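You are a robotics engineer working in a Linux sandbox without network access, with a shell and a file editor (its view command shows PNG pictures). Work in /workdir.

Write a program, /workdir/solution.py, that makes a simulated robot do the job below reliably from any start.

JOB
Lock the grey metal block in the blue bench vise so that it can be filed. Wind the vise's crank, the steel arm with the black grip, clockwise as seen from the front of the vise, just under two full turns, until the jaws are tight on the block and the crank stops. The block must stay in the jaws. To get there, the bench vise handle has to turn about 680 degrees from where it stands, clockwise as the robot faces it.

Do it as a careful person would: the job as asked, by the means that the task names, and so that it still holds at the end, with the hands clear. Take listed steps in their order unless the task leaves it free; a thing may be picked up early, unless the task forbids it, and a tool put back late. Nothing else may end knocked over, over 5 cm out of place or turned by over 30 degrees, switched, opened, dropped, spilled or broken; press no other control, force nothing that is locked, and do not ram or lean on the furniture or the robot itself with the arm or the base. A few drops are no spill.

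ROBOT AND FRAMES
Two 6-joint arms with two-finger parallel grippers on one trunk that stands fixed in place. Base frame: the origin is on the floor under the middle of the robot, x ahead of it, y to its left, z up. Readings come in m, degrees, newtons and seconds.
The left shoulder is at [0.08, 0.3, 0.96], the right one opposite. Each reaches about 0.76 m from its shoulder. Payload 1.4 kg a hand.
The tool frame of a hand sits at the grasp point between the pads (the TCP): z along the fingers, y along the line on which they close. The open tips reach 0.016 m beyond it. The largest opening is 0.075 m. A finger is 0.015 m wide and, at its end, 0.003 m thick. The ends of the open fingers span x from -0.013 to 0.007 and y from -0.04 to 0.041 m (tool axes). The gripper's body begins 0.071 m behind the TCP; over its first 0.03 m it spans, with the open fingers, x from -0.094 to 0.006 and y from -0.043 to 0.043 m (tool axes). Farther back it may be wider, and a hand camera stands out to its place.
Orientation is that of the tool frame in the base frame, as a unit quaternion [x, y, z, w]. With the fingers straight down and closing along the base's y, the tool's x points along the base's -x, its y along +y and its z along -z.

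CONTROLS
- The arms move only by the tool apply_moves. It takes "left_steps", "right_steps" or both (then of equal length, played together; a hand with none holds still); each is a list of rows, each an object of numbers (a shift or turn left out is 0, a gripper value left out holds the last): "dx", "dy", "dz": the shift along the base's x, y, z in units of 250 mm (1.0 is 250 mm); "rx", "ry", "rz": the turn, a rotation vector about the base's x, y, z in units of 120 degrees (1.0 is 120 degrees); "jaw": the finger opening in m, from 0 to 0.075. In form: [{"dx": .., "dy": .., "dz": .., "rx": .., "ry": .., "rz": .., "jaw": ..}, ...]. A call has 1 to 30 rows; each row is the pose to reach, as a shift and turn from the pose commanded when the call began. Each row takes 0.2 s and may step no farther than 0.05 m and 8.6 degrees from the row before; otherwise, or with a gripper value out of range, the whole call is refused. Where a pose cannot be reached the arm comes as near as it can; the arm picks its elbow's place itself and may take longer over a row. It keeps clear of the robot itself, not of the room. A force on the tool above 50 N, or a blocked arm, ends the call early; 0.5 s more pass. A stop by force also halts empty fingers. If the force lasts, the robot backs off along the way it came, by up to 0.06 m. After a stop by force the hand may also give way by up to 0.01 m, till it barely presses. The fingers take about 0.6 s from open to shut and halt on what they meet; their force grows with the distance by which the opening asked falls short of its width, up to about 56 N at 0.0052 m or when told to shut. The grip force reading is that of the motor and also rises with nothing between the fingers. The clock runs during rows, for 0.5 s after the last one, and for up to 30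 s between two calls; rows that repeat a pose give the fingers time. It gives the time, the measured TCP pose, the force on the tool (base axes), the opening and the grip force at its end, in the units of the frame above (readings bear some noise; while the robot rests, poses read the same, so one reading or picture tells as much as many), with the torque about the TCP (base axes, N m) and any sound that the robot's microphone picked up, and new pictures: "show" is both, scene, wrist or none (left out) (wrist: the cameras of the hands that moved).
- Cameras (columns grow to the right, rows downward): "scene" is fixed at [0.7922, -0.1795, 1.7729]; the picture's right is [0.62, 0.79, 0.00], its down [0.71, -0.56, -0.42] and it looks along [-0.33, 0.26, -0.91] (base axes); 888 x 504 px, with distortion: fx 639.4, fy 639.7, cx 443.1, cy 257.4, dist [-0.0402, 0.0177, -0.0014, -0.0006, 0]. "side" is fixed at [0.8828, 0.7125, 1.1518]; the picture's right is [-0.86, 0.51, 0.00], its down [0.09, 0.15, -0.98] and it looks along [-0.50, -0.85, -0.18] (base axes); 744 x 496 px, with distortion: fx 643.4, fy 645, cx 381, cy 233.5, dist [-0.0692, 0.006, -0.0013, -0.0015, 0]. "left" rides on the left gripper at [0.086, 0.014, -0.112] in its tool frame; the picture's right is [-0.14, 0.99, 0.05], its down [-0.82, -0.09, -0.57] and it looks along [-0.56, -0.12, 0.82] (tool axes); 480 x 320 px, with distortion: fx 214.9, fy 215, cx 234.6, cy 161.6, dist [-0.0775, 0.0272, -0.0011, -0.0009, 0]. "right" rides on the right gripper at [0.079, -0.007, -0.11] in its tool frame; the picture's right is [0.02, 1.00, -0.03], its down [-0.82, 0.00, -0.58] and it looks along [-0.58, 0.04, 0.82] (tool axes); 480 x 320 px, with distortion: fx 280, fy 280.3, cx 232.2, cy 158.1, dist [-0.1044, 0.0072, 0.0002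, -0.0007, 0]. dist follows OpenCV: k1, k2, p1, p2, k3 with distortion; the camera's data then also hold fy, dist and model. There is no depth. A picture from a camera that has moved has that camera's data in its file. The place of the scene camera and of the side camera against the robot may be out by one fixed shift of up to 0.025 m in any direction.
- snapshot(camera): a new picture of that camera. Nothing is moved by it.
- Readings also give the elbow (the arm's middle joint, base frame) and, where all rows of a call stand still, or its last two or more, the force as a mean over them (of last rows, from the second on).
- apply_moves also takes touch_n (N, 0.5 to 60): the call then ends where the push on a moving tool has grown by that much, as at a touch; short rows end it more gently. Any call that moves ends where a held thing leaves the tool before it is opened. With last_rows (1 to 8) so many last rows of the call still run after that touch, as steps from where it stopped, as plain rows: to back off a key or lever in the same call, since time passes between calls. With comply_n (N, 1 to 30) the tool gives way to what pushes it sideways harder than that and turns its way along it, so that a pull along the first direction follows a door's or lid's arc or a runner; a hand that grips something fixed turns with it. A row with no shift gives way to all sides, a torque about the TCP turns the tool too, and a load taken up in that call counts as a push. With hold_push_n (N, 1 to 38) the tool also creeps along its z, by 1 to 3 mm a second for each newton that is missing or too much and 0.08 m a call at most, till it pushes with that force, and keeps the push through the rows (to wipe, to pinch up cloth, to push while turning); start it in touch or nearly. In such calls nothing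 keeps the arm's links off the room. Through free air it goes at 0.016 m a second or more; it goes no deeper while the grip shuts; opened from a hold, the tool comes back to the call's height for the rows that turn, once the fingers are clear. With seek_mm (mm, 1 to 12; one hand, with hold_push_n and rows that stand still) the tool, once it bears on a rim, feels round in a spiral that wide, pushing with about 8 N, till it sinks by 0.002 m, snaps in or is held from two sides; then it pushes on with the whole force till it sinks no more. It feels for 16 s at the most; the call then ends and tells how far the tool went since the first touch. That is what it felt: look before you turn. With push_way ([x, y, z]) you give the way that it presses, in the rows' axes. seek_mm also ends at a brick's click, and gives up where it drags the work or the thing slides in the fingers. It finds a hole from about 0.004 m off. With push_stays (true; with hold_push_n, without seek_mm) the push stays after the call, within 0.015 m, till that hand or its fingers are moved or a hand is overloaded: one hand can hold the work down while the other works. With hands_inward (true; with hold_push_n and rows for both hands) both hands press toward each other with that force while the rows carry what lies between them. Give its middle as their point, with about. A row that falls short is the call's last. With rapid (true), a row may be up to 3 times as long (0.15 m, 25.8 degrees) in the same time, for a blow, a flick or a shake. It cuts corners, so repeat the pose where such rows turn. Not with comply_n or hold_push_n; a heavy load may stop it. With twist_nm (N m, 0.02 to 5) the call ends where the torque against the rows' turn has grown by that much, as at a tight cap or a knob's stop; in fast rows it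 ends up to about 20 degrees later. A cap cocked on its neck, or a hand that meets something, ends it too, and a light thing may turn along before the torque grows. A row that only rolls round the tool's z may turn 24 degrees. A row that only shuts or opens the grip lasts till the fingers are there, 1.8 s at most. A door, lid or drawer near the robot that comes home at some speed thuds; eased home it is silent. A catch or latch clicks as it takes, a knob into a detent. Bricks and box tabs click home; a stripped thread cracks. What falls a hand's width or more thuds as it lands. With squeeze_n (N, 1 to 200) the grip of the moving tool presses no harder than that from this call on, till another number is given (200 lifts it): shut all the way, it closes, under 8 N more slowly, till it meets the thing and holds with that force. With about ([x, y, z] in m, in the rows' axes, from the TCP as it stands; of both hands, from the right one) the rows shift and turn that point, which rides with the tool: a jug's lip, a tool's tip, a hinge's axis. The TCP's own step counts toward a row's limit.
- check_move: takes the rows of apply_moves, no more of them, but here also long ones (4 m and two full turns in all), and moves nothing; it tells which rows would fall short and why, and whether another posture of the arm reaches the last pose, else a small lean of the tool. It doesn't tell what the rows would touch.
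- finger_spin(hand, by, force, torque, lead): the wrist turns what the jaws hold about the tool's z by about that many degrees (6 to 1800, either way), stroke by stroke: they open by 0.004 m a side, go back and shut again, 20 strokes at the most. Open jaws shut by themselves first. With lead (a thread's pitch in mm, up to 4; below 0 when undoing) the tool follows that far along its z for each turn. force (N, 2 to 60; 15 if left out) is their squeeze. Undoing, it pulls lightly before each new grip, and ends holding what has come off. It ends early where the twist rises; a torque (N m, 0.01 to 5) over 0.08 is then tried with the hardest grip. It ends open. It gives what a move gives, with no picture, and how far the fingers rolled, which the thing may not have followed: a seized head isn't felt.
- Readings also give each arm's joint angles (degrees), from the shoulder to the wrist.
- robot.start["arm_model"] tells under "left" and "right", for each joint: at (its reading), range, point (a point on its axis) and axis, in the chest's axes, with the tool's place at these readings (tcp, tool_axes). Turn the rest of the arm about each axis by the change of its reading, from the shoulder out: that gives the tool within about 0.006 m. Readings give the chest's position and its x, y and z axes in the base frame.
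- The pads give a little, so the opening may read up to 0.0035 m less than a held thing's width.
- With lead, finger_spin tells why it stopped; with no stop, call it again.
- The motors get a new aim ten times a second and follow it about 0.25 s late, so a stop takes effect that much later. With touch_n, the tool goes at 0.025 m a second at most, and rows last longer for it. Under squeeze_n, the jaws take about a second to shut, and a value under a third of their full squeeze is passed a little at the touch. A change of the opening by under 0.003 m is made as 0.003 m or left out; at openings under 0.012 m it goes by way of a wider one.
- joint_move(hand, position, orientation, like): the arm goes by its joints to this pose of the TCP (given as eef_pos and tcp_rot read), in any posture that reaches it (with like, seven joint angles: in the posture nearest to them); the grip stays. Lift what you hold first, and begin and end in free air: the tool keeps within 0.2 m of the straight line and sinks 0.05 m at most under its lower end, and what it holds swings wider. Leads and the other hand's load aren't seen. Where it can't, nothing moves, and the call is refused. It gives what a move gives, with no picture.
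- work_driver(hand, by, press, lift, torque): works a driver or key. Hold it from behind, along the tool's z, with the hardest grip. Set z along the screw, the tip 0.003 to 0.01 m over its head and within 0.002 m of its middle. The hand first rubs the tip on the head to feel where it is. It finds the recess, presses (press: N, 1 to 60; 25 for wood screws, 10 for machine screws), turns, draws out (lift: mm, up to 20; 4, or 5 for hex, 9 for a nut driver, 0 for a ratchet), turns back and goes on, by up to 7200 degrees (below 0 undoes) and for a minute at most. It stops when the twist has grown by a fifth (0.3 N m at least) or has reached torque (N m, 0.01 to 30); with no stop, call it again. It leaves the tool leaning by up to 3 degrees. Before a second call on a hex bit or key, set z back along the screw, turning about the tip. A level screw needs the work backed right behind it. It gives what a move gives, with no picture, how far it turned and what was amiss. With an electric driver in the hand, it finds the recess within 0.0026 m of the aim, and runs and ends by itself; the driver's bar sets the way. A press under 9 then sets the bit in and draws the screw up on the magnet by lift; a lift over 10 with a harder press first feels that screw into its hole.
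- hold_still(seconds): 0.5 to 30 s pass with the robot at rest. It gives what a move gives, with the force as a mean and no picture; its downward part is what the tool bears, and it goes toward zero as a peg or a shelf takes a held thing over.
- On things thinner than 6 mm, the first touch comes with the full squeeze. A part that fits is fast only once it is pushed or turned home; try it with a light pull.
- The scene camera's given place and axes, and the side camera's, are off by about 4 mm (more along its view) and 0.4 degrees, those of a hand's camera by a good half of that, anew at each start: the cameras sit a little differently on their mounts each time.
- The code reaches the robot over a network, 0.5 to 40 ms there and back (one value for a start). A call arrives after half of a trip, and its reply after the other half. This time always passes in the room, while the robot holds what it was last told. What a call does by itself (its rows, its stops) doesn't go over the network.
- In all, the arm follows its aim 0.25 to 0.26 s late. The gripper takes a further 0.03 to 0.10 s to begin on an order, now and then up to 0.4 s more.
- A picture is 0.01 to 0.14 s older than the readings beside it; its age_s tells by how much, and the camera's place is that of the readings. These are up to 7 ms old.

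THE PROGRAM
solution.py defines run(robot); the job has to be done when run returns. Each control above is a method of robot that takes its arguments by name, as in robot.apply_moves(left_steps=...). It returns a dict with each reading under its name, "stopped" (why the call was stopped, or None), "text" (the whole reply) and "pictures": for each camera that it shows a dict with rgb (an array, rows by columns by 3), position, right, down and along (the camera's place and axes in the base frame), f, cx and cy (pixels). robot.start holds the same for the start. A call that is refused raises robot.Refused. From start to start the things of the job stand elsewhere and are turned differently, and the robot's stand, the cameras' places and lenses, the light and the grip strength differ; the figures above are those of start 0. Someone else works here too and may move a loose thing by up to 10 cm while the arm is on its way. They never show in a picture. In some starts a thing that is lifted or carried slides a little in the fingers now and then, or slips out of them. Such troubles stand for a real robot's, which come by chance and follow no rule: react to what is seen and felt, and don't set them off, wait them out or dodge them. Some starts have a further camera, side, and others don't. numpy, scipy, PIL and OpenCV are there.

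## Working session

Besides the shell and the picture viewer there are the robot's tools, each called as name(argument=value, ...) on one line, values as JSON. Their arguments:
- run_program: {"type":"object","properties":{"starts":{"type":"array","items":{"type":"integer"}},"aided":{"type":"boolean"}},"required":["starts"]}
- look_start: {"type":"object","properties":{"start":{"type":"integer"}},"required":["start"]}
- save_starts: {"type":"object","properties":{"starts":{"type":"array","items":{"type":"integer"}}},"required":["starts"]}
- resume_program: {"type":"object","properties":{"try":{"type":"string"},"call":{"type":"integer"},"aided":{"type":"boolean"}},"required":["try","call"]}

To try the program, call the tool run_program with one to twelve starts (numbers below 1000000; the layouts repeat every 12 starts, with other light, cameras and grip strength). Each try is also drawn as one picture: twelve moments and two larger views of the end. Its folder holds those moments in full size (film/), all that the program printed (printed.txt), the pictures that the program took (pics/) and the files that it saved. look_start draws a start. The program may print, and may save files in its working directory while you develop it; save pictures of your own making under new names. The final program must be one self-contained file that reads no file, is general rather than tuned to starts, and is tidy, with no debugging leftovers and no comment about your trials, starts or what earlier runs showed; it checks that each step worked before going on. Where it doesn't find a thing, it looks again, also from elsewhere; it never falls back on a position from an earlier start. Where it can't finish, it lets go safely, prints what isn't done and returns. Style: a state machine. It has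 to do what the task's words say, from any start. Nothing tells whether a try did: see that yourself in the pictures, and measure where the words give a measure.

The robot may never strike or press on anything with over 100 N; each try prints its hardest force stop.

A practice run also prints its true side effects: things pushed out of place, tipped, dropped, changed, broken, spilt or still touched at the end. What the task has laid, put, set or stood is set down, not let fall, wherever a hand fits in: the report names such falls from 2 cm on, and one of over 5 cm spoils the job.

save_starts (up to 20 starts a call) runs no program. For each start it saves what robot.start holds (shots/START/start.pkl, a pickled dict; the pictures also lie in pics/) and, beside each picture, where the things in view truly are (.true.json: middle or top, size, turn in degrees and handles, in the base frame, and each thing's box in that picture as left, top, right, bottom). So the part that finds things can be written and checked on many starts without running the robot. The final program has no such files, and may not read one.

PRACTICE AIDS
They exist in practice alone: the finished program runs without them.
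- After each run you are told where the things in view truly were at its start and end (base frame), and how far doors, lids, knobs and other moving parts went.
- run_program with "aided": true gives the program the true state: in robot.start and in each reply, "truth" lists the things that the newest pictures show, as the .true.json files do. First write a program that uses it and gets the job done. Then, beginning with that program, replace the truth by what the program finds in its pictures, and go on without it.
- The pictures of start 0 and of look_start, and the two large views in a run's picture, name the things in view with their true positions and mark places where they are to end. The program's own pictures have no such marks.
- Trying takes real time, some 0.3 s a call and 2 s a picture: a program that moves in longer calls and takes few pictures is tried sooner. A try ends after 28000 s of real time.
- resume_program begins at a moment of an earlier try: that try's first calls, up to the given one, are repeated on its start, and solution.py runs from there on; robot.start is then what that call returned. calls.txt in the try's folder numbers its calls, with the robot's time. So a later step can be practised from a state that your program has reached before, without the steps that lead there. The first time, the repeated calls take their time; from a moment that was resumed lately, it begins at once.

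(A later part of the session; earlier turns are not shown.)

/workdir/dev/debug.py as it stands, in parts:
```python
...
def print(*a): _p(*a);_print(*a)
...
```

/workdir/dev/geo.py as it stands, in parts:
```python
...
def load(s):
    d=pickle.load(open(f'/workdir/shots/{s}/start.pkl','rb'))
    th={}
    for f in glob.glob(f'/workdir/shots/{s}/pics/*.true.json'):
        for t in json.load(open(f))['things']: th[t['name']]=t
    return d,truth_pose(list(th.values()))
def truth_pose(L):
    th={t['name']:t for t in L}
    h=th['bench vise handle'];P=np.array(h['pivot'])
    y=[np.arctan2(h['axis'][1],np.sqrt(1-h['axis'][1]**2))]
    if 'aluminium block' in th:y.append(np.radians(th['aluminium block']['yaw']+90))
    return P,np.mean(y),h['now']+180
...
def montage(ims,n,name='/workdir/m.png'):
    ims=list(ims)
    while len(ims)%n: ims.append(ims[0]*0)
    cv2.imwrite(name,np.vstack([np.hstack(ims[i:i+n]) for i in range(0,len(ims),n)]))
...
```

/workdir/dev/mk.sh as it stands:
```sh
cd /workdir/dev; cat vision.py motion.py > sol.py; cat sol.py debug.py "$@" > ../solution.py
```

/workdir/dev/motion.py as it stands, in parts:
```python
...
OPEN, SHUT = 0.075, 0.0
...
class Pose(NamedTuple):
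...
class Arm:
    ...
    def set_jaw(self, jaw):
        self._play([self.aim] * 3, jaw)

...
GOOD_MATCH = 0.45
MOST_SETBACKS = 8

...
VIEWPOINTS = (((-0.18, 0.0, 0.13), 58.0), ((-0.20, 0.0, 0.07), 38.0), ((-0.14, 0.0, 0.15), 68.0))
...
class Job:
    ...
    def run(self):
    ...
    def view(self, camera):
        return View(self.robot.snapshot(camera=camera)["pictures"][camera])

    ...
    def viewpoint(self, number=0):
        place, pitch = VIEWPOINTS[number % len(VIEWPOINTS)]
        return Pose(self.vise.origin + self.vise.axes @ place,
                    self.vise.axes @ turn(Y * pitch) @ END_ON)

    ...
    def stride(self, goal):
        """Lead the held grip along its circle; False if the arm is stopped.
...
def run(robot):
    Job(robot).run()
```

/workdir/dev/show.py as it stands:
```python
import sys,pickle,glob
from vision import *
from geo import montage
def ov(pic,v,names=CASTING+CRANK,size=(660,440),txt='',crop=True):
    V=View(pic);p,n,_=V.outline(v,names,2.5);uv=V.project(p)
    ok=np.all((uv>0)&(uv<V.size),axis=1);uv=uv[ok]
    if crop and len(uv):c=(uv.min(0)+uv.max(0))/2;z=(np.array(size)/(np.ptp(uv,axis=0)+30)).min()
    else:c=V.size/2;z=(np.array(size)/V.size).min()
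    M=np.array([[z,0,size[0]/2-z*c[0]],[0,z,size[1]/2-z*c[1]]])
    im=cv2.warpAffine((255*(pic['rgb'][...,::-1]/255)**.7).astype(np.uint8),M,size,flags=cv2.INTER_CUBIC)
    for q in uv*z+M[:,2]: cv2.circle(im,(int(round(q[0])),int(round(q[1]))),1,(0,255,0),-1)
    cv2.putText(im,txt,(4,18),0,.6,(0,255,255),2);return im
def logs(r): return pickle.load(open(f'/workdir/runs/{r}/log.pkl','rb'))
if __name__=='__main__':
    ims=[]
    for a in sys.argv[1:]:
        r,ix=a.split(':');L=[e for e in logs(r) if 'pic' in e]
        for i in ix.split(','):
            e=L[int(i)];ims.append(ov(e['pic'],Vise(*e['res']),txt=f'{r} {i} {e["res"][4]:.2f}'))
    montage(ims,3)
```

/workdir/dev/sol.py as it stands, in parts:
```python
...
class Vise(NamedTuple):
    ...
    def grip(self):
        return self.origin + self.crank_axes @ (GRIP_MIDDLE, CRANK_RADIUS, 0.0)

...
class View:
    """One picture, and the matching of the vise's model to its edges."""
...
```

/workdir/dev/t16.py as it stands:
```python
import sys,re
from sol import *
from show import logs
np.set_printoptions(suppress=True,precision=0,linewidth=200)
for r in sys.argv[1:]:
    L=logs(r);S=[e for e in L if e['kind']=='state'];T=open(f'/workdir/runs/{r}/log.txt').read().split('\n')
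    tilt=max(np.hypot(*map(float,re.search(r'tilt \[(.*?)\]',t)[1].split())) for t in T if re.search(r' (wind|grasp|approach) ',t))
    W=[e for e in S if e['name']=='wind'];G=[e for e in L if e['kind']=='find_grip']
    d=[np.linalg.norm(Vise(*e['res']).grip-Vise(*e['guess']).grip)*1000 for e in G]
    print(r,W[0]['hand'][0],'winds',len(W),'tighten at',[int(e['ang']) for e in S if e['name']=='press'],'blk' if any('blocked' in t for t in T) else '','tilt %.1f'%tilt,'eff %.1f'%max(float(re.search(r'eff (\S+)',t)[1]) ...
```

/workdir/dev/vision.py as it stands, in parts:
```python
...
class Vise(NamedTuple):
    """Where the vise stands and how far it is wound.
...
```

```bash
cd /workdir/dev && python3 t16.py 019_start{33,34,35,22,13,21}
```

```text
019_start33 r winds 31 tighten at [677, 678, 681, 683] blk tilt 1.9 eff 0.3 q6 101 grip [7. 6. 5. 4. 1. 4.] min 0.63 vise [0.69, 0.68, 0.65, 0.64]
019_start34 r winds 35 tighten at [669, 672, 675, 678] blk tilt 2.7 eff 2.4 q6 103 grip [22.  5. 11.  1. 13.  1. 10.  4.] min 0.73 vise [0.75, 0.68, 0.66, 0.72]
019_start35 r winds 31 tighten at [677, 680, 682, 686] blk tilt 2.0 eff 0.0 q6 96 grip [8. 6. 2. 3. 3.] min 0.78 vise [0.68, 0.62, 0.3, 0.62, 0.63]
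019_start22 r winds 32 tighten at [671, 673, 676, 678] blk tilt 2.1 eff 0.8 q6 103 grip [17.  3.  9.  4. 10.  2.  8.] min 0.72 vise [0.76, 0.65, 0.67, 0.74]
019_start13 r winds 30 tighten at [673, 674, 677, 680] blk tilt 2.7 eff 0.5 q6 101 grip [10.  6.  1.  5.  6.  1.  5.] min 0.77 vise [0.68, 0.66, 0.69, 0.65]
019_start21 l winds 32 tighten at [676, 677, 678, 680, 682]  tilt 4.0 eff 0.2 q6 97 grip [8. 4. 2. 1. 1.] min 0.76 vise [0.66, 0.65, 0.68, 0.64]
```

```bash
cd /workdir/dev && python3 - <<'E'
from geo import load
F={1:'blind_fixed',4:'blind_fixed',9:'blind_fixed',2:'slips',3:'slips',5:'false_first',6:'blind_hand_late',7:'blind_scene'}
M={round(float(load(s)[0]['pictures']['scene']['f']),2):f for s,f in F.items()}
assert len(M)==len(F)
open('exp_faults.py','w').write('''
_M=%r
def _main():
    fault=_M[round(float(_R.start['pictures']['scene']['f']),2)];print('FAULT',fault)
    J=_J;view=J.view;stride=J.stride;n=[0];marks=[60,250,310,480,655]
    def blank(c):
        p=dict(view(c).picture);p['rgb']=p['rgb']*0+90;return View(p)
    def v(c):
        if fault=='blind_fixed' and c in('scene','side'):return blank(c)
        if fault=='blind_scene' and c=='scene':return blank(c)
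        if fault=='blind_hand_late' and c in('left','right') and J.turned>100:return blank(c)
        if fault=='false_first' and n[0]==0:
            n[0]=1;p=dict(view(c).picture);p['position']=np.array(p['position'])+(-0.03,-0.25,0);return View(p)
        return view(c)
    def s(goal):
        r=stride(goal)
        if fault=='slips' and marks and goal>marks[0]:marks.pop(0);J.arm.set_jaw(OPEN)
        return r
    J.view=v;J.stride=s
    J.run()
'''%M)
E
sh mk.sh exp_faults.py
```

```text
Traceback (most recent call last):
  File "<stdin>", line 4, in <module>
AssertionError
cat: exp_faults.py: No such file or directory
```

run_program(starts=[1,4,9,2,3,5,6,7], aided=true)

```text
start 1: the program ran to its end; ended at 116 s after 71 calls; force stops 0; side effects: none; picture: runs/020_start1/film.png
truly, at the start (base frame, m): bench vise handle middle [0.555, -0.088, 0.958], turned to -180.0 degrees (shut -4620.0, open 2880.0); aluminium block middle [0.685, -0.14, 1.008], turned -97.0 degrees; bench vise jaw middle [0.673, -0.139, 0.977], slid to -0.003 (shut -0.077, open 0.048)
truly, at the end (base frame, m): bench vise handle middle [0.565, -0.097, 0.935], turned to 501.3 degrees (shut -4620.0, open 2880.0); aluminium block middle [0.688, -0.14, 1.008], turned -97.0 degrees; bench vise jaw middle [0.684, -0.14, 0.977], slid to 0.0084 (shut -0.077, open 0.048); lift table release knob middle [0.384, 0.659, 0.586], turned to 0.0 degrees (shut 0.0, open 90.0)
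truly, parts that move: bench vise handle turns from -4620 (shut) to 2880 (open) degrees: -180 at the start, -180 to 501.3 on the way, 501.3 at the end; bench vise jaw slides from -77 (shut) to 48 (open) mm: -3 at the start, -3 to 8.4 on the way, 8.4 at the end; lift table release knob turns from 0 (shut) to 90 (open) degrees: 0 at the start, 0 to 0 on the way, 0 at the end; machine bench spark plug drawer slides from 0 (shut) to 368 (open) mm: 0 at the start, 0 to 0 on the way, 0 at the end; machine bench socket drawer slides from 0 (shut) to 368 (open) mm: 0 at the start, 0 to 0 on the way, 0 at the end
The crank stands at its stop, after 681 degrees.
Done: the block is locked in the jaws.

start 4: the program ran to its end; ended at 122 s after 75 calls; force stops 0; side effects: none; picture: runs/020_start4/film.png
truly, at the start (base frame, m): bench vise handle middle [0.556, 0.03, 0.959], turned to -180.0 degrees (shut -4620.0, open 2880.0); aluminium block middle [0.693, 0.002, 1.009], turned -86.0 degrees; bench vise jaw middle [0.681, 0.001, 0.977], slid to -0.003 (shut -0.077, open 0.048)
truly, at the end (base frame, m): bench vise handle middle [0.567, 0.022, 0.936], turned to 501.2 degrees (shut -4620.0, open 2880.0); aluminium block middle [0.696, 0.002, 1.009], turned -86.0 degrees; bench vise jaw middle [0.692, 0.002, 0.977], slid to 0.0084 (shut -0.077, open 0.048)
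truly, parts that move: bench vise handle turns from -4620 (shut) to 2880 (open) degrees: -180 at the start, -181.4 to 501.2 on the way, 501.2 at the end; bench vise jaw slides from -77 (shut) to 48 (open) mm: -3 at the start, -3 to 8.4 on the way, 8.4 at the end; machine bench spark plug drawer slides from 0 (shut) to 368 (open) mm: 0 at the start, 0 to 0 on the way, 0 at the end; machine bench socket drawer slides from 0 (shut) to 368 (open) mm: 0 at the start, 0 to 0 on the way, 0 at the end
The crank stands at its stop, after 682 degrees.
Done: the block is locked in the jaws.

start 9: the program ran to its end; ended at 124 s after 75 calls; force stops 0; side effects: none; picture: runs/020_start9/film.png
truly, at the start (base frame, m): bench vise handle middle [0.639, 0.0, 0.954], turned to -180.0 degrees (shut -4620.0, open 2880.0); aluminium block middle [0.769, -0.051, 1.004], turned -96.0 degrees; bench vise jaw middle [0.757, -0.05, 0.972], slid to -0.003 (shut -0.077, open 0.048)
truly, at the end (base frame, m): bench vise handle middle [0.649, -0.009, 0.931], turned to 501.0 degrees (shut -4620.0, open 2880.0); aluminium block middle [0.772, -0.052, 1.004], turned -96.0 degrees; lift table pump handle middle [0.312, 0.825, 0.791], turned to 0.0 degrees (shut 0.0, open 40.0)
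truly, parts that move: bench vise handle turns from -4620 (shut) to 2880 (open) degrees: -180 at the start, -180 to 501 on the way, 501 at the end; bench vise jaw slides from -77 (shut) to 48 (open) mm: -3 at the start, -3 to 8.3 on the way, 8.3 at the end; lift table pump handle turns from 0 (shut) to 40 (open) degrees: 0 at the start, 0 to 0 on the way, 0 at the end; machine bench spark plug drawer slides from 0 (shut) to 368 (open) mm: 0 at the start, 0 to 0 on the way, 0 at the end; machine bench socket drawer slides from 0 (shut) to 368 (open) mm: 0 at the start, 0 to 0 on the way, 0 at the end
The crank stands at its stop, after 683 degrees.
Done: the block is locked in the jaws.

start 2: the program ran to its end; ended at 129 s after 80 calls; force stops 0; side effects: none; picture: runs/020_start2/film.png
truly, at the start (base frame, m): bench vise handle middle [0.609, 0.029, 0.948], turned to -180.0 degrees (shut -4620.0, open 2880.0); aluminium block middle [0.74, -0.017, 0.998], turned -94.0 degrees; bench vise jaw middle [0.728, -0.016, 0.966], slid to -0.003 (shut -0.077, open 0.048)
truly, at the end (base frame, m): bench vise handle middle [0.619, 0.02, 0.925], turned to 501.5 degrees (shut -4620.0, open 2880.0); aluminium block middle [0.744, -0.017, 0.998], turned -94.0 degrees
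truly, parts that move: bench vise handle turns from -4620 (shut) to 2880 (open) degrees: -180 at the start, -180.5 to 501.5 on the way, 501.5 at the end; bench vise jaw slides from -77 (shut) to 48 (open) mm: -3 at the start, -3 to 8.4 on the way, 8.4 at the end; machine bench spark plug drawer slides from 0 (shut) to 368 (open) mm: 0 at the start, 0 to 0 on the way, 0 at the end; machine bench socket drawer slides from 0 (shut) to 368 (open) mm: 0 at the start, 0 to 0 on the way, 0 at the end
The crank stands at its stop, after 682 degrees.
Done: the block is locked in the jaws.

start 3: the program ran to its end; ended at 121 s after 78 calls; force stops 0; side effects: none; picture: runs/020_start3/film.png
truly, at the start (base frame, m): bench vise handle middle [0.606, -0.085, 0.958], turned to -180.0 degrees (shut -4620.0, open 2880.0); aluminium block middle [0.736, -0.136, 1.008], turned -96.0 degrees; bench vise jaw middle [0.724, -0.135, 0.976], slid to -0.003 (shut -0.077, open 0.048)
truly, at the end (base frame, m): bench vise handle middle [0.617, -0.094, 0.935], turned to 501.1 degrees (shut -4620.0, open 2880.0); aluminium block middle [0.739, -0.137, 1.008], turned -96.0 degrees; lift table pump handle middle [0.281, 0.741, 0.795], turned to 0.0 degrees (shut 0.0, open 40.0); bench vise jaw middle [0.736, -0.136, 0.976], slid to 0.0084 (shut -0.077, open 0.048); lift table release knob middle [0.432, 0.661, 0.586], turned to 0.0 degrees (shut 0.0, open 90.0)
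truly, parts that move: bench vise handle turns from -4620 (shut) to 2880 (open) degrees: -180 at the start, -180 to 501.1 on the way, 501.1 at the end; bench vise jaw slides from -77 (shut) to 48 (open) mm: -3 at the start, -3 to 8.4 on the way, 8.4 at the end; lift table pump handle turns from 0 (shut) to 40 (open) degrees: 0 at the start, 0 to 0 on the way, 0 at the end; lift table release knob turns from 0 (shut) to 90 (open) degrees: 0 at the start, 0 to 0 on the way, 0 at the end; machine bench spark plug drawer slides from 0 (shut) to 368 (open) mm: 0 at the start, 0 to 0 on the way, 0 at the end; machine bench socket drawer slides from 0 (shut) to 368 (open) mm: 0 at the start, 0 to 0 on the way, 0 at the end
The crank stands at its stop, after 681 degrees.
Done: the block is locked in the jaws.

start 5: the program ran to its end; ended at 123 s after 75 calls; force stops 0; side effects: none; picture: runs/020_start5/film.png
truly, at the start (base frame, m): bench vise handle middle [0.612, -0.004, 0.945], turned to -180.0 degrees (shut -4620.0, open 2880.0); aluminium block middle [0.742, -0.056, 0.995], turned -96.0 degrees; bench vise jaw middle [0.73, -0.055, 0.963], slid to -0.003 (shut -0.077, open 0.048)
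truly, at the end (base frame, m): bench vise handle middle [0.622, -0.014, 0.922], turned to 501.4 degrees (shut -4620.0, open 2880.0); aluminium block middle [0.745, -0.057, 0.995], turned -96.0 degrees; bench vise jaw middle [0.741, -0.056, 0.963], slid to 0.0084 (shut -0.077, open 0.048)
truly, parts that move: bench vise handle turns from -4620 (shut) to 2880 (open) degrees: -180 at the start, -180.1 to 501.4 on the way, 501.4 at the end; bench vise jaw slides from -77 (shut) to 48 (open) mm: -3 at the start, -3 to 8.4 on the way, 8.4 at the end; machine bench spark plug drawer slides from 0 (shut) to 368 (open) mm: 0 at the start, 0 to 0 on the way, 0 at the end; machine bench socket drawer slides from 0 (shut) to 368 (open) mm: 0 at the start, 0 to 0 on the way, 0 at the end
The crank stands at its stop, after 680 degrees.
Done: the block is locked in the jaws.

start 6: the program ran to its end; ended at 120 s after 74 calls; force stops 0; side effects: none; picture: runs/020_start6/film.png
truly, at the start (base frame, m): bench vise handle middle [0.6, 0.043, 0.955], turned to -180.0 degrees (shut -4620.0, open 2880.0); aluminium block middle [0.734, 0.004, 1.005], turned -91.0 degrees; bench vise jaw middle [0.722, 0.004, 0.973], slid to -0.003 (shut -0.077, open 0.048)
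truly, at the end (base frame, m): bench vise handle middle [0.611, 0.034, 0.932], turned to 501.5 degrees (shut -4620.0, open 2880.0); aluminium block middle [0.737, 0.004, 1.005], turned -91.0 degrees
truly, parts that move: bench vise handle turns from -4620 (shut) to 2880 (open) degrees: -180 at the start, -181.8 to 501.5 on the way, 501.5 at the end; bench vise jaw slides from -77 (shut) to 48 (open) mm: -3 at the start, -3 to 8.4 on the way, 8.4 at the end; machine bench spark plug drawer slides from 0 (shut) to 368 (open) mm: 0 at the start, 0 to 0 on the way, 0 at the end; machine bench socket drawer slides from 0 (shut) to 368 (open) mm: 0 at the start, 0 to 0 on the way, 0 at the end
The crank stands at its stop, after 683 degrees.
Done: the block is locked in the jaws.

start 7: the program ran to its end; ended at 123 s after 79 calls; force stops 0; side effects: none; picture: runs/020_start7/film.png
truly, at the start (base frame, m): bench vise handle middle [0.567, -0.021, 0.959], turned to -180.0 degrees (shut -4620.0, open 2880.0); aluminium block middle [0.702, -0.059, 1.009], turned -90.0 degrees; bench vise jaw middle [0.69, -0.059, 0.978], slid to -0.003 (shut -0.077, open 0.048)
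truly, at the end (base frame, m): bench vise handle middle [0.579, -0.029, 0.937], turned to 501.5 degrees (shut -4620.0, open 2880.0); aluminium block middle [0.705, -0.059, 1.009], turned -90.0 degrees; bench vise jaw middle [0.701, -0.059, 0.978], slid to 0.0084 (shut -0.077, open 0.048); lift table pump handle middle [0.157, 0.765, 0.796], turned to 0.0 degrees (shut 0.0, open 40.0)
truly, parts that move: bench vise handle turns from -4620 (shut) to 2880 (open) degrees: -180 at the start, -180 to 501.5 on the way, 501.5 at the end; bench vise jaw slides from -77 (shut) to 48 (open) mm: -3 at the start, -3 to 8.4 on the way, 8.4 at the end; lift table pump handle turns from 0 (shut) to 40 (open) degrees: 0 at the start, 0 to 0 on the way, 0 at the end; machine bench spark plug drawer slides from 0 (shut) to 368 (open) mm: 0 at the start, 0 to 0 on the way, 0 at the end; lift table release knob turns from 0 (shut) to 90 (open) degrees: 0 at the start, 0 to 0 on the way, 0 at the end; machine bench socket drawer slides from 0 (shut) to 368 (open) mm: 0 at the start, 0 to 0 on the way, 0 at the end; bench grinder stone wheel turns from 0 (shut) to 360 (open) degrees: 0 at the start, 0 to 0 on the way, 0 at the end
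The crank stands at its stop, after 681 degrees.
Done: the block is locked in the jaws.
```

```bash
cd /workdir/dev && sh mk.sh && python3 t16.py 020_start{1,4,9,2,3,5,7}
```

```text
020_start1 r winds 32 tighten at [675, 677, 679, 681] blk tilt 2.0 eff 1.3 q6 96 grip [10.  2.  6.  5.  6.] min 0.71 vise [0.7, 0.61, 0.64, 0.68]
020_start4 r winds 32 tighten at [679, 681, 682, 685] blk tilt 3.2 eff 0.6 q6 112 grip [26. 14.  2.  8.  7.  6.] min 0.77 vise [0.75, 0.66, 0.64, 0.73]
020_start9 r winds 31 tighten at [672, 674, 676, 679] blk tilt 3.2 eff 0.2 q6 103 grip [11.  5.  5.  4.  2.] min 0.65 vise [0.68, 0.69, 0.3, 0.66, 0.66]
020_start2 l winds 32 tighten at [679, 679, 680, 682, 683]  tilt 4.1 eff 0.3 q6 93 grip [16.  4.  5.  4.  6.] min 0.76 vise [0.66, 0.62, 0.34, 0.61, 0.67]
020_start3 r winds 31 tighten at [681, 683, 685, 688] blk tilt 3.0 eff 0.8 q6 105 grip [16.  9.  1.  7.  1.  6.  6.] min 0.75 vise [0.67, 0.67, 0.71, 0.64]
020_start5 r winds 30 tighten at [678, 680, 682, 684] blk tilt 2.9 eff 0.4 q6 96 grip [22. 11.  1.  5.  5.  4.] min 0.76 vise [0.75, 0.63, 0.57, 0.72]
020_start7 r winds 30 tighten at [680, 681, 682, 684] blk tilt 3.7 eff 0.7 q6 97 grip [28. 12.  1.  5.  1.  4.  5.] min 0.75 vise [0.71, 0.58, 0.61, 0.74]
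```

```bash
cd /workdir/dev && python3 - <<'E'
from geo import load
F={1:'blind_fixed',4:'blind_fixed',9:'blind_fixed',2:'slips',3:'slips',5:'false_first',6:'blind_hand_late',7:'blind_scene'}
M=[([float(x) for x in load(s)[0]['pictures']['scene']['position']],f) for s,f in F.items()]
print(M)
open('exp_faults.py','w').write('''
_M=%r
def _main():
    fault=min(_M,key=lambda m:np.linalg.norm(np.subtract(m[0],_R.start['pictures']['scene']['position'])))[1];print('FAULT',fault)
    J=_J;view=J.view;stride=J.stride;n=[0];marks=[60,250,310,480,655]
    def blank(c):
        p=dict(view(c).picture);p['rgb']=p['rgb']*0+90;return View(p)
    def v(c):
        if fault=='blind_fixed' and c in('scene','side'):return blank(c)
        if fault=='blind_scene' and c=='scene':return blank(c)
        if fault=='blind_hand_late' and c in('left','right') and J.turned>100:return blank(c)
        if fault=='false_first' and n[0]==0:
            n[0]=1;p=dict(view(c).picture);p['position']=np.array(p['position'])+(-0.03,-0.25,0);return View(p)
        return view(c)
    def s(goal):
        r=stride(goal)
        if fault=='slips' and marks and goal>marks[0]:marks.pop(0);J.arm.set_jaw(OPEN)
        return r
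    if fault=='blind_fixed':_R.start['pictures'].pop('side',None)
    J.view=v;J.stride=s
    J.run()
'''%M)
E
sh mk.sh exp_faults.py && cd .. && python3 -c "import solution;print(len(solution._M))"
```

```text
[([0.2834, 0.0715, 1.8016], 'blind_fixed'), ([0.6895, -0.0092, 1.8052], 'blind_fixed'), ([0.5382, -0.1934, 1.8463], 'blind_fixed'), ([0.6991, -0.2371, 1.7922], 'slips'), ([0.2615, 0.0573, 2.1685], 'slips'), ([0.7804, 0.1973, 1.7811], 'false_first'), ([0.2722, -0.134, 1.7787], 'blind_hand_late'), ([0.6837, -0.0192, 1.8075], 'blind_scene')]
8
```

run_program(starts=[1,4,9,2,3,5,6,7], aided=true)

```text
start 1: the program ran to its end; ended at 144 s after 80 calls; force stops 0; side effects: none; picture: runs/021_start1/film.png
truly, at the start (base frame, m): bench vise handle middle [0.555, -0.088, 0.958], turned to -180.0 degrees (shut -4620.0, open 2880.0); aluminium block middle [0.685, -0.14, 1.008], turned -97.0 degrees; bench vise jaw middle [0.673, -0.139, 0.977], slid to -0.003 (shut -0.077, open 0.048)
truly, at the end (base frame, m): bench vise handle middle [0.565, -0.097, 0.935], turned to 501.3 degrees (shut -4620.0, open 2880.0); aluminium block middle [0.688, -0.14, 1.008], turned -97.0 degrees; bench vise jaw middle [0.684, -0.14, 0.977], slid to 0.0084 (shut -0.077, open 0.048)
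truly, parts that move: bench vise handle turns from -4620 (shut) to 2880 (open) degrees: -180 at the start, -180.2 to 501.3 on the way, 501.3 at the end; bench vise jaw slides from -77 (shut) to 48 (open) mm: -3 at the start, -3 to 8.4 on the way, 8.4 at the end; lift table release knob turns from 0 (shut) to 90 (open) degrees: 0 at the start, 0 to 0 on the way, 0 at the end; machine bench spark plug drawer slides from 0 (shut) to 368 (open) mm: 0 at the start, 0 to 0 on the way, 0 at the end; machine bench socket drawer slides from 0 (shut) to 368 (open) mm: 0 at the start, 0 to 0 on the way, 0 at the end
FAULT blind_fixed
The crank stands at its stop, after 681 degrees.
Done: the block is locked in the jaws.

start 4: the program ran to its end; ended at 154 s after 93 calls; force stops 0; side effects: none; picture: runs/021_start4/film.png
truly, at the start (base frame, m): bench vise handle middle [0.556, 0.03, 0.959], turned to -180.0 degrees (shut -4620.0, open 2880.0); aluminium block middle [0.693, 0.002, 1.009], turned -86.0 degrees; bench vise jaw middle [0.681, 0.001, 0.977], slid to -0.003 (shut -0.077, open 0.048)
truly, at the end (base frame, m): bench vise handle middle [0.567, 0.022, 0.936], turned to 501.3 degrees (shut -4620.0, open 2880.0); aluminium block middle [0.696, 0.002, 1.009], turned -86.0 degrees; bench vise jaw middle [0.692, 0.002, 0.977], slid to 0.0084 (shut -0.077, open 0.048)
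truly, parts that move: bench vise handle turns from -4620 (shut) to 2880 (open) degrees: -180 at the start, -180 to 501.3 on the way, 501.3 at the end; bench vise jaw slides from -77 (shut) to 48 (open) mm: -3 at the start, -3 to 8.4 on the way, 8.4 at the end; machine bench spark plug drawer slides from 0 (shut) to 368 (open) mm: 0 at the start, 0 to 0 on the way, 0 at the end; machine bench socket drawer slides from 0 (shut) to 368 (open) mm: 0 at the start, 0 to 0 on the way, 0 at the end
FAULT blind_fixed
The crank stands at its stop, after 681 degrees.
Done: the block is locked in the jaws.

start 9: the program ran to its end; ended at 150 s after 92 calls; force stops 0; side effects: none; picture: runs/021_start9/film.png
truly, at the start (base frame, m): bench vise handle middle [0.639, 0.0, 0.954], turned to -180.0 degrees (shut -4620.0, open 2880.0); aluminium block middle [0.769, -0.051, 1.004], turned -96.0 degrees; bench vise jaw middle [0.757, -0.05, 0.972], slid to -0.003 (shut -0.077, open 0.048)
truly, at the end (base frame, m): bench vise handle middle [0.649, -0.009, 0.931], turned to 501.2 degrees (shut -4620.0, open 2880.0); aluminium block middle [0.772, -0.052, 1.004], turned -96.0 degrees; lift table pump handle middle [0.312, 0.825, 0.791], turned to 0.0 degrees (shut 0.0, open 40.0)
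truly, parts that move: bench vise handle turns from -4620 (shut) to 2880 (open) degrees: -180 at the start, -180 to 501.2 on the way, 501.2 at the end; bench vise jaw slides from -77 (shut) to 48 (open) mm: -3 at the start, -3 to 8.4 on the way, 8.4 at the end; lift table pump handle turns from 0 (shut) to 40 (open) degrees: 0 at the start, 0 to 0 on the way, 0 at the end; machine bench spark plug drawer slides from 0 (shut) to 368 (open) mm: 0 at the start, 0 to 0 on the way, 0 at the end; machine bench socket drawer slides from 0 (shut) to 368 (open) mm: 0 at the start, 0 to 0 on the way, 0 at the end
FAULT blind_fixed
The crank stands at its stop, after 682 degrees.
Done: the block is locked in the jaws.

start 2: the program ran to its end; ended at 260 s after 186 calls; force stops 0; side effects: none; picture: runs/021_start2/film.png
truly, at the start (base frame, m): bench vise handle middle [0.609, 0.029, 0.948], turned to -180.0 degrees (shut -4620.0, open 2880.0); aluminium block middle [0.74, -0.017, 0.998], turned -94.0 degrees; bench vise jaw middle [0.728, -0.016, 0.966], slid to -0.003 (shut -0.077, open 0.048)
truly, at the end (base frame, m): bench vise handle middle [0.618, 0.009, 0.916], turned to 478.7 degrees (shut -4620.0, open 2880.0); aluminium block middle [0.743, -0.017, 0.998], turned -94.0 degrees
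truly, parts that move: bench vise handle turns from -4620 (shut) to 2880 (open) degrees: -180 at the start, -180 to 478.7 on the way, 478.7 at the end; bench vise jaw slides from -77 (shut) to 48 (open) mm: -3 at the start, -3 to 8 on the way, 8 at the end; machine bench spark plug drawer slides from 0 (shut) to 368 (open) mm: 0 at the start, 0 to 0 on the way, 0 at the end; machine bench socket drawer slides from 0 (shut) to 368 (open) mm: 0 at the start, 0 to 0 on the way, 0 at the end
FAULT slips
Trying again, as the grip has left the fingers.
Trying again, as the grip has left the fingers.
Trying again, as the hand's camera does not show the vise with its crank.
Trying again, as the hand's camera does not show the vise with its crank.
Trying again, as the hand's camera does not show the vise with its crank.
Trying again, as the hand's camera does not show the vise with its crank.
Trying again, as the grip has left the fingers.
Trying again, as the grip has left the fingers.
Not done: the block is not known to be locked, as the grip has left the fingers. The crank has been turned by 629 degrees.

start 3: the program ran to its end; ended at 252 s after 187 calls; force stops 0; side effects: none; picture: runs/021_start3/film.png
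truly, at the start (base frame, m): bench vise handle middle [0.606, -0.085, 0.958], turned to -180.0 degrees (shut -4620.0, open 2880.0); aluminium block middle [0.736, -0.136, 1.008], turned -96.0 degrees; bench vise jaw middle [0.724, -0.135, 0.976], slid to -0.003 (shut -0.077, open 0.048)
truly, at the end (base frame, m): bench vise handle middle [0.617, -0.094, 0.935], turned to 500.9 degrees (shut -4620.0, open 2880.0); aluminium block middle [0.739, -0.137, 1.008], turned -96.0 degrees; lift table pump handle middle [0.281, 0.741, 0.795], turned to 0.0 degrees (shut 0.0, open 40.0); bench vise jaw middle [0.736, -0.136, 0.976], slid to 0.0083 (shut -0.077, open 0.048); lift table release knob middle [0.432, 0.661, 0.586], turned to 0.0 degrees (shut 0.0, open 90.0)
truly, parts that move: bench vise handle turns from -4620 (shut) to 2880 (open) degrees: -180 at the start, -180 to 500.9 on the way, 500.9 at the end; bench vise jaw slides from -77 (shut) to 48 (open) mm: -3 at the start, -3 to 8.3 on the way, 8.3 at the end; lift table pump handle turns from 0 (shut) to 40 (open) degrees: 0 at the start, 0 to 0 on the way, 0 at the end; lift table release knob turns from 0 (shut) to 90 (open) degrees: 0 at the start, 0 to 0 on the way, 0 at the end; machine bench spark plug drawer slides from 0 (shut) to 368 (open) mm: 0 at the start, 0 to 0 on the way, 0 at the end; machine bench socket drawer slides from 0 (shut) to 368 (open) mm: 0 at the start, 0 to 0 on the way, 0 at the end
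FAULT slips
Trying again, as the grip has left the fingers.
Trying again, as the grip has left the fingers.
Trying again, as the grip has left the fingers.
Trying again, as the grip has left the fingers.
Trying again, as the grip has left the fingers.
The crank stands at its stop, after 681 degrees.
Done: the block is locked in the jaws.

start 5: the program ran to its end; ended at 141 s after 86 calls; force stops 0; side effects: none; picture: runs/021_start5/film.png
truly, at the start (base frame, m): bench vise handle middle [0.612, -0.004, 0.945], turned to -180.0 degrees (shut -4620.0, open 2880.0); aluminium block middle [0.742, -0.056, 0.995], turned -96.0 degrees; bench vise jaw middle [0.73, -0.055, 0.963], slid to -0.003 (shut -0.077, open 0.048)
truly, at the end (base frame, m): bench vise handle middle [0.622, -0.014, 0.922], turned to 501.3 degrees (shut -4620.0, open 2880.0); aluminium block middle [0.745, -0.057, 0.995], turned -96.0 degrees; bench vise jaw middle [0.741, -0.056, 0.963], slid to 0.0084 (shut -0.077, open 0.048)
truly, parts that move: bench vise handle turns from -4620 (shut) to 2880 (open) degrees: -180 at the start, -180.4 to 501.3 on the way, 501.3 at the end; bench vise jaw slides from -77 (shut) to 48 (open) mm: -3 at the start, -3 to 8.4 on the way, 8.4 at the end; machine bench spark plug drawer slides from 0 (shut) to 368 (open) mm: 0 at the start, 0 to 0 on the way, 0 at the end; machine bench socket drawer slides from 0 (shut) to 368 (open) mm: 0 at the start, 0 to 0 on the way, 0 at the end; bench grinder stone wheel turns from 0 (shut) to 360 (open) degrees: 0 at the start, 0 to 0 on the way, 0 at the end
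FAULT false_first
Trying again, as the hand's camera does not show the vise with its crank.
The crank stands at its stop, after 681 degrees.
Done: the block is locked in the jaws.

start 6: the program ran to its end; ended at 137 s after 100 calls; force stops 0; side effects: none; picture: runs/021_start6/film.png
truly, at the start (base frame, m): bench vise handle middle [0.6, 0.043, 0.955], turned to -180.0 degrees (shut -4620.0, open 2880.0); aluminium block middle [0.734, 0.004, 1.005], turned -91.0 degrees; bench vise jaw middle [0.722, 0.004, 0.973], slid to -0.003 (shut -0.077, open 0.048)
truly, at the end (base frame, m): bench vise handle middle [0.601, -0.031, 0.954], turned to 1.6 degrees (shut -4620.0, open 2880.0); aluminium block middle [0.737, 0.004, 1.005], turned -91.0 degrees
truly, parts that move: bench vise handle turns from -4620 (shut) to 2880 (open) degrees: -180 at the start, -180.9 to 1.6 on the way, 1.6 at the end; bench vise jaw slides from -77 (shut) to 48 (open) mm: -3 at the start, -3 to 0 on the way, 0 at the end; machine bench spark plug drawer slides from 0 (shut) to 368 (open) mm: 0 at the start, 0 to 0 on the way, 0 at the end
FAULT blind_hand_late
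Trying again, as the fingers did not get around the grip.
Trying again, as the hand's camera does not show the vise with its crank.
Trying again, as the hand's camera does not show the vise with its crank.
Trying again, as the hand's camera does not show the vise with its crank.
Trying again, as the hand's camera does not show the vise with its crank.
Trying again, as the hand's camera does not show the vise with its crank.
Trying again, as the hand's camera does not show the vise with its crank.
Trying again, as the hand's camera does not show the vise with its crank.
Not done: the block is not known to be locked, as the hand's camera does not show the vise with its crank. The crank has been turned by 187 degrees.

start 7: the program ran to its end; ended at 121 s after 77 calls; force stops 0; side effects: none; picture: runs/021_start7/film.png
truly, at the start (base frame, m): bench vise handle middle [0.567, -0.021, 0.959], turned to -180.0 degrees (shut -4620.0, open 2880.0); aluminium block middle [0.702, -0.059, 1.009], turned -90.0 degrees; bench vise jaw middle [0.69, -0.059, 0.978], slid to -0.003 (shut -0.077, open 0.048)
truly, at the end (base frame, m): bench vise handle middle [0.579, -0.029, 0.937], turned to 501.4 degrees (shut -4620.0, open 2880.0); aluminium block middle [0.705, -0.059, 1.009], turned -90.0 degrees; bench vise jaw middle [0.701, -0.059, 0.978], slid to 0.0084 (shut -0.077, open 0.048); lift table pump handle middle [0.157, 0.765, 0.796], turned to 0.0 degrees (shut 0.0, open 40.0)
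truly, parts that move: bench vise handle turns from -4620 (shut) to 2880 (open) degrees: -180 at the start, -180 to 501.4 on the way, 501.4 at the end; bench vise jaw slides from -77 (shut) to 48 (open) mm: -3 at the start, -3 to 8.4 on the way, 8.4 at the end; lift table pump handle turns from 0 (shut) to 40 (open) degrees: 0 at the start, 0 to 0 on the way, 0 at the end; machine bench spark plug drawer slides from 0 (shut) to 368 (open) mm: 0 at the start, 0 to 0 on the way, 0 at the end; machine bench socket drawer slides from 0 (shut) to 368 (open) mm: 0 at the start, 0 to 0 on the way, 0 at the end; bench grinder stone wheel turns from 0 (shut) to 360 (open) degrees: 0 at the start, 0 to 0 on the way, 0 at the end
FAULT blind_scene
The crank stands at its stop, after 682 degrees.
Done: the block is locked in the jaws.
```

```bash
cd /workdir/dev && sh mk.sh && cat > t17.py <<'E'
import sys
from vision import *
from show import logs,ov,montage
from geo import truth_pose
ims=[]
for r in sys.argv[1:]:
    L=[e for e in logs(r) if e['kind']=='find_vise_near']
    print(r,[(int(truth_pose(e['truth'])[2]),round(e['res'][4],2)) for e in L])
    for e in [e for e in L if 200<truth_pose(e['truth'])[2]%360<330][:8]:
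        a=truth_pose(e['truth'])[2];v=Vise(*e['res'])
        ims.append(ov(e['pic'],v,size=(420,280),crop=False,txt='%s m%.2f true %.0f seen %.0f'%(r[9:],v.match,a,v.angle)))
montage(ims,4)
E
python3 t17.py 021_start2 021_start3
```

```text
021_start2 [(0, 0.66), (82, 0.61), (266, 0.05), (266, 0.14), (266, 0.44), (266, 0.12), (266, 0.42), (266, 0.04), (266, 0.42), (266, 0.04), (266, 0.08), (266, 0.05), (266, 0.15), (266, 0.44), (266, 0.09), (266, 0.45), (321, 0.55), (473, 0.27), (473, 0.66)]
021_start3 [(0, 0.67), (76, 0.66), (270, 0.19), (270, 0.64), (328, 0.69), (479, 0.63), (667, 0.44), (667, 0.69), (680, 0.63)]
```

View /workdir/m.png

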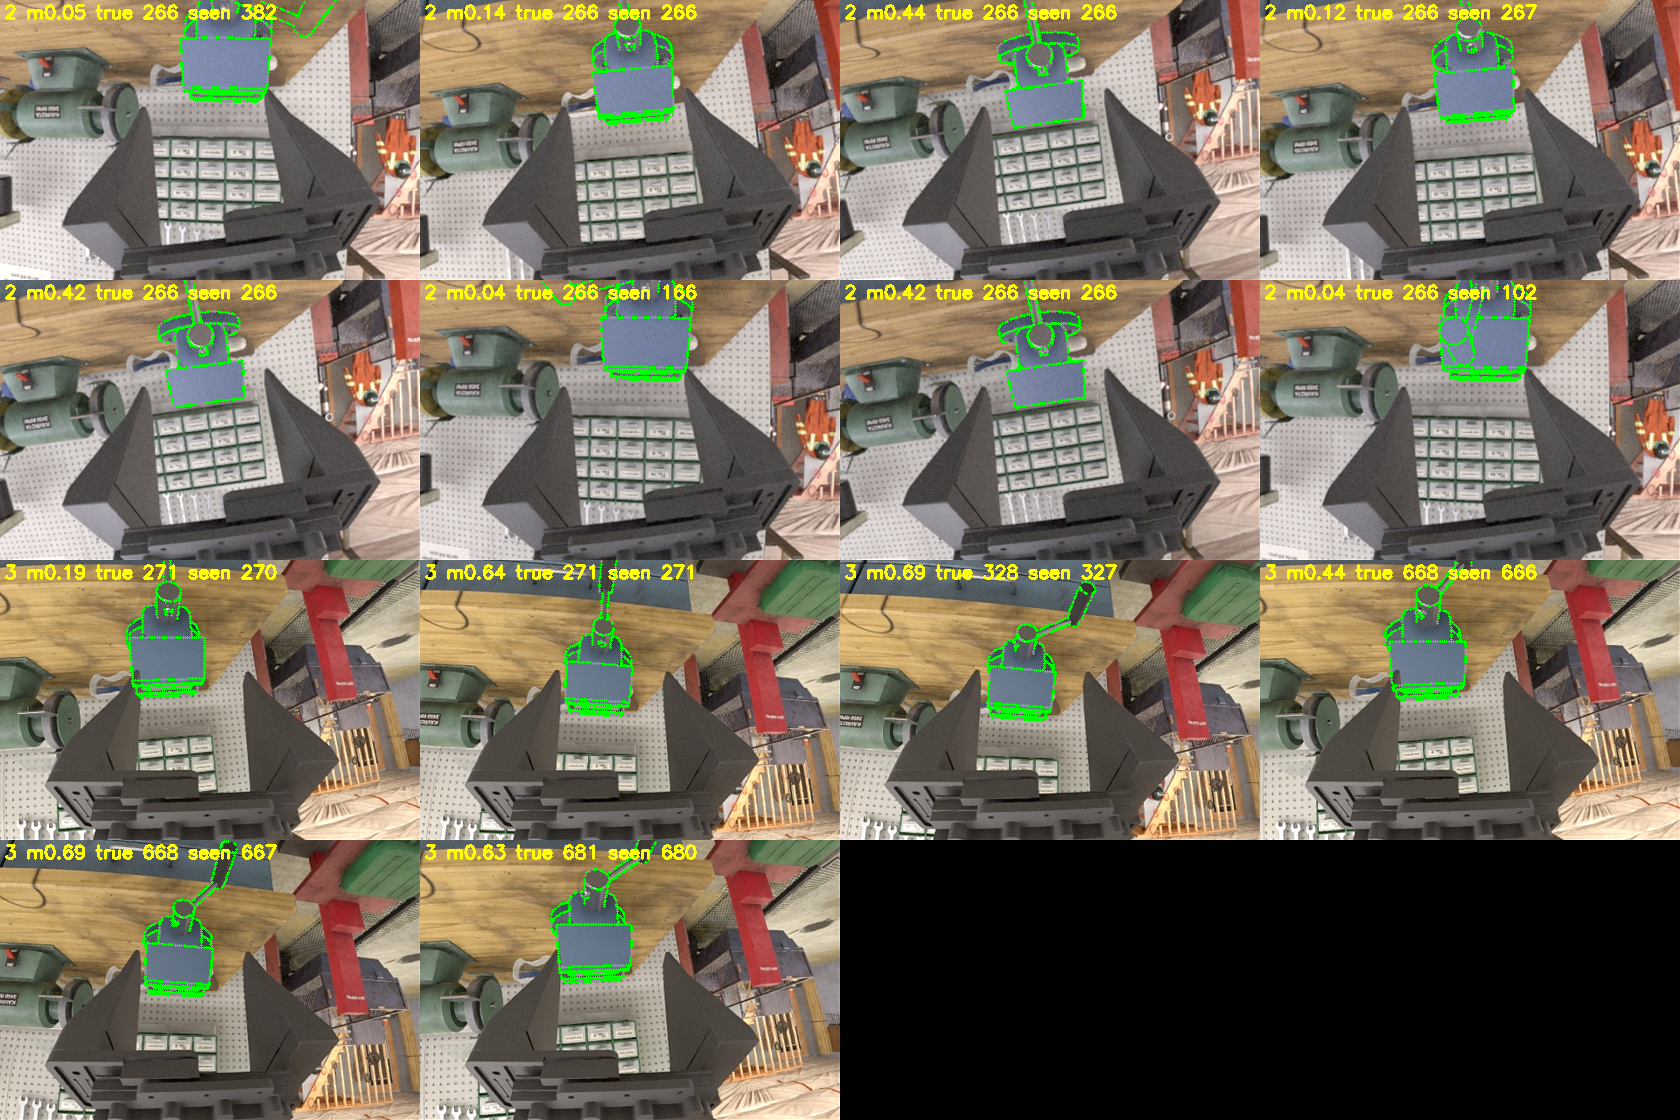

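```bash
cd /workdir/dev && python3 - <<'E'
s=open('motion.py').read()
def rep(a,b):
    global s
    assert s.count(a)==1,(s.count(a),a)
    s=s.replace(a,b)
rep('''        place, pitch = VIEWPOINTS[number % len(VIEWPOINTS)]
        return Pose(self.vise.origin + self.vise.axes @ place,
''','''        """A pose to look from; lower for a crank that hangs down, to keep that in the picture."""
        place, pitch = VIEWPOINTS[number % len(VIEWPOINTS)]
        hang = max(self.vise.origin[2] - self.vise.grip[2], 0.0)
        return Pose(self.vise.origin + self.vise.axes @ place - 0.7 * hang * Z,
''')
rep("MOST_SETBACKS = 8","MOST_SETBACKS = 12")
open('motion.py','w').write(s)
s=open('exp_faults.py').read()
s=s.replace("[1];print('FAULT'","[1];fault='slips';print('FAULT'")
open('exp_slips.py','w').write(s)
E
sh mk.sh exp_slips.py && awk 'length>100' sol.py && cd .. && python3 -c "import solution;print(len(solution._M))" && grep -c "fault='slips';" solution.py
```

```text
8
1
```

```bash
cd /workdir && cat dev/mk.sh && cat dev/exp_slips.py && wc -l solution.py dev/sol.py
```

```text
cd /workdir/dev; cat vision.py motion.py > sol.py; cat sol.py debug.py "$@" > ../solution.py

_M=[([0.2834, 0.0715, 1.8016], 'blind_fixed'), ([0.6895, -0.0092, 1.8052], 'blind_fixed'), ([0.5382, -0.1934, 1.8463], 'blind_fixed'), ([0.6991, -0.2371, 1.7922], 'slips'), ([0.2615, 0.0573, 2.1685], 'slips'), ([0.7804, 0.1973, 1.7811], 'false_first'), ([0.2722, -0.134, 1.7787], 'blind_hand_late'), ([0.6837, -0.0192, 1.8075], 'blind_scene')]
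def _main():
    fault=min(_M,key=lambda m:np.linalg.norm(np.subtract(m[0],_R.start['pictures']['scene']['position'])))[1];fault='slips';print('FAULT',fault)
    J=_J;view=J.view;stride=J.stride;n=[0];marks=[60,250,310,480,655]
    def blank(c):
        p=dict(view(c).picture);p['rgb']=p['rgb']*0+90;return View(p)
    def v(c):
        if fault=='blind_fixed' and c in('scene','side'):return blank(c)
        if fault=='blind_scene' and c=='scene':return blank(c)
        if fault=='blind_hand_late' and c in('left','right') and J.turned>100:return blank(c)
        if fault=='false_first' and n[0]==0:
            n[0]=1;p=dict(view(c).picture);p['position']=np.array(p['position'])+(-0.03,-0.25,0);return View(p)
        return view(c)
    def s(goal):
        r=stride(goal)
        if fault=='slips' and marks and goal>marks[0]:marks.pop(0);J.arm.set_jaw(OPEN)
        return r
    if fault=='blind_fixed':_R.start['pictures'].pop('side',None)
    J.view=v;J.stride=s
    J.run()
 1032 solution.py
  959 dev/sol.py
 1991 total
```

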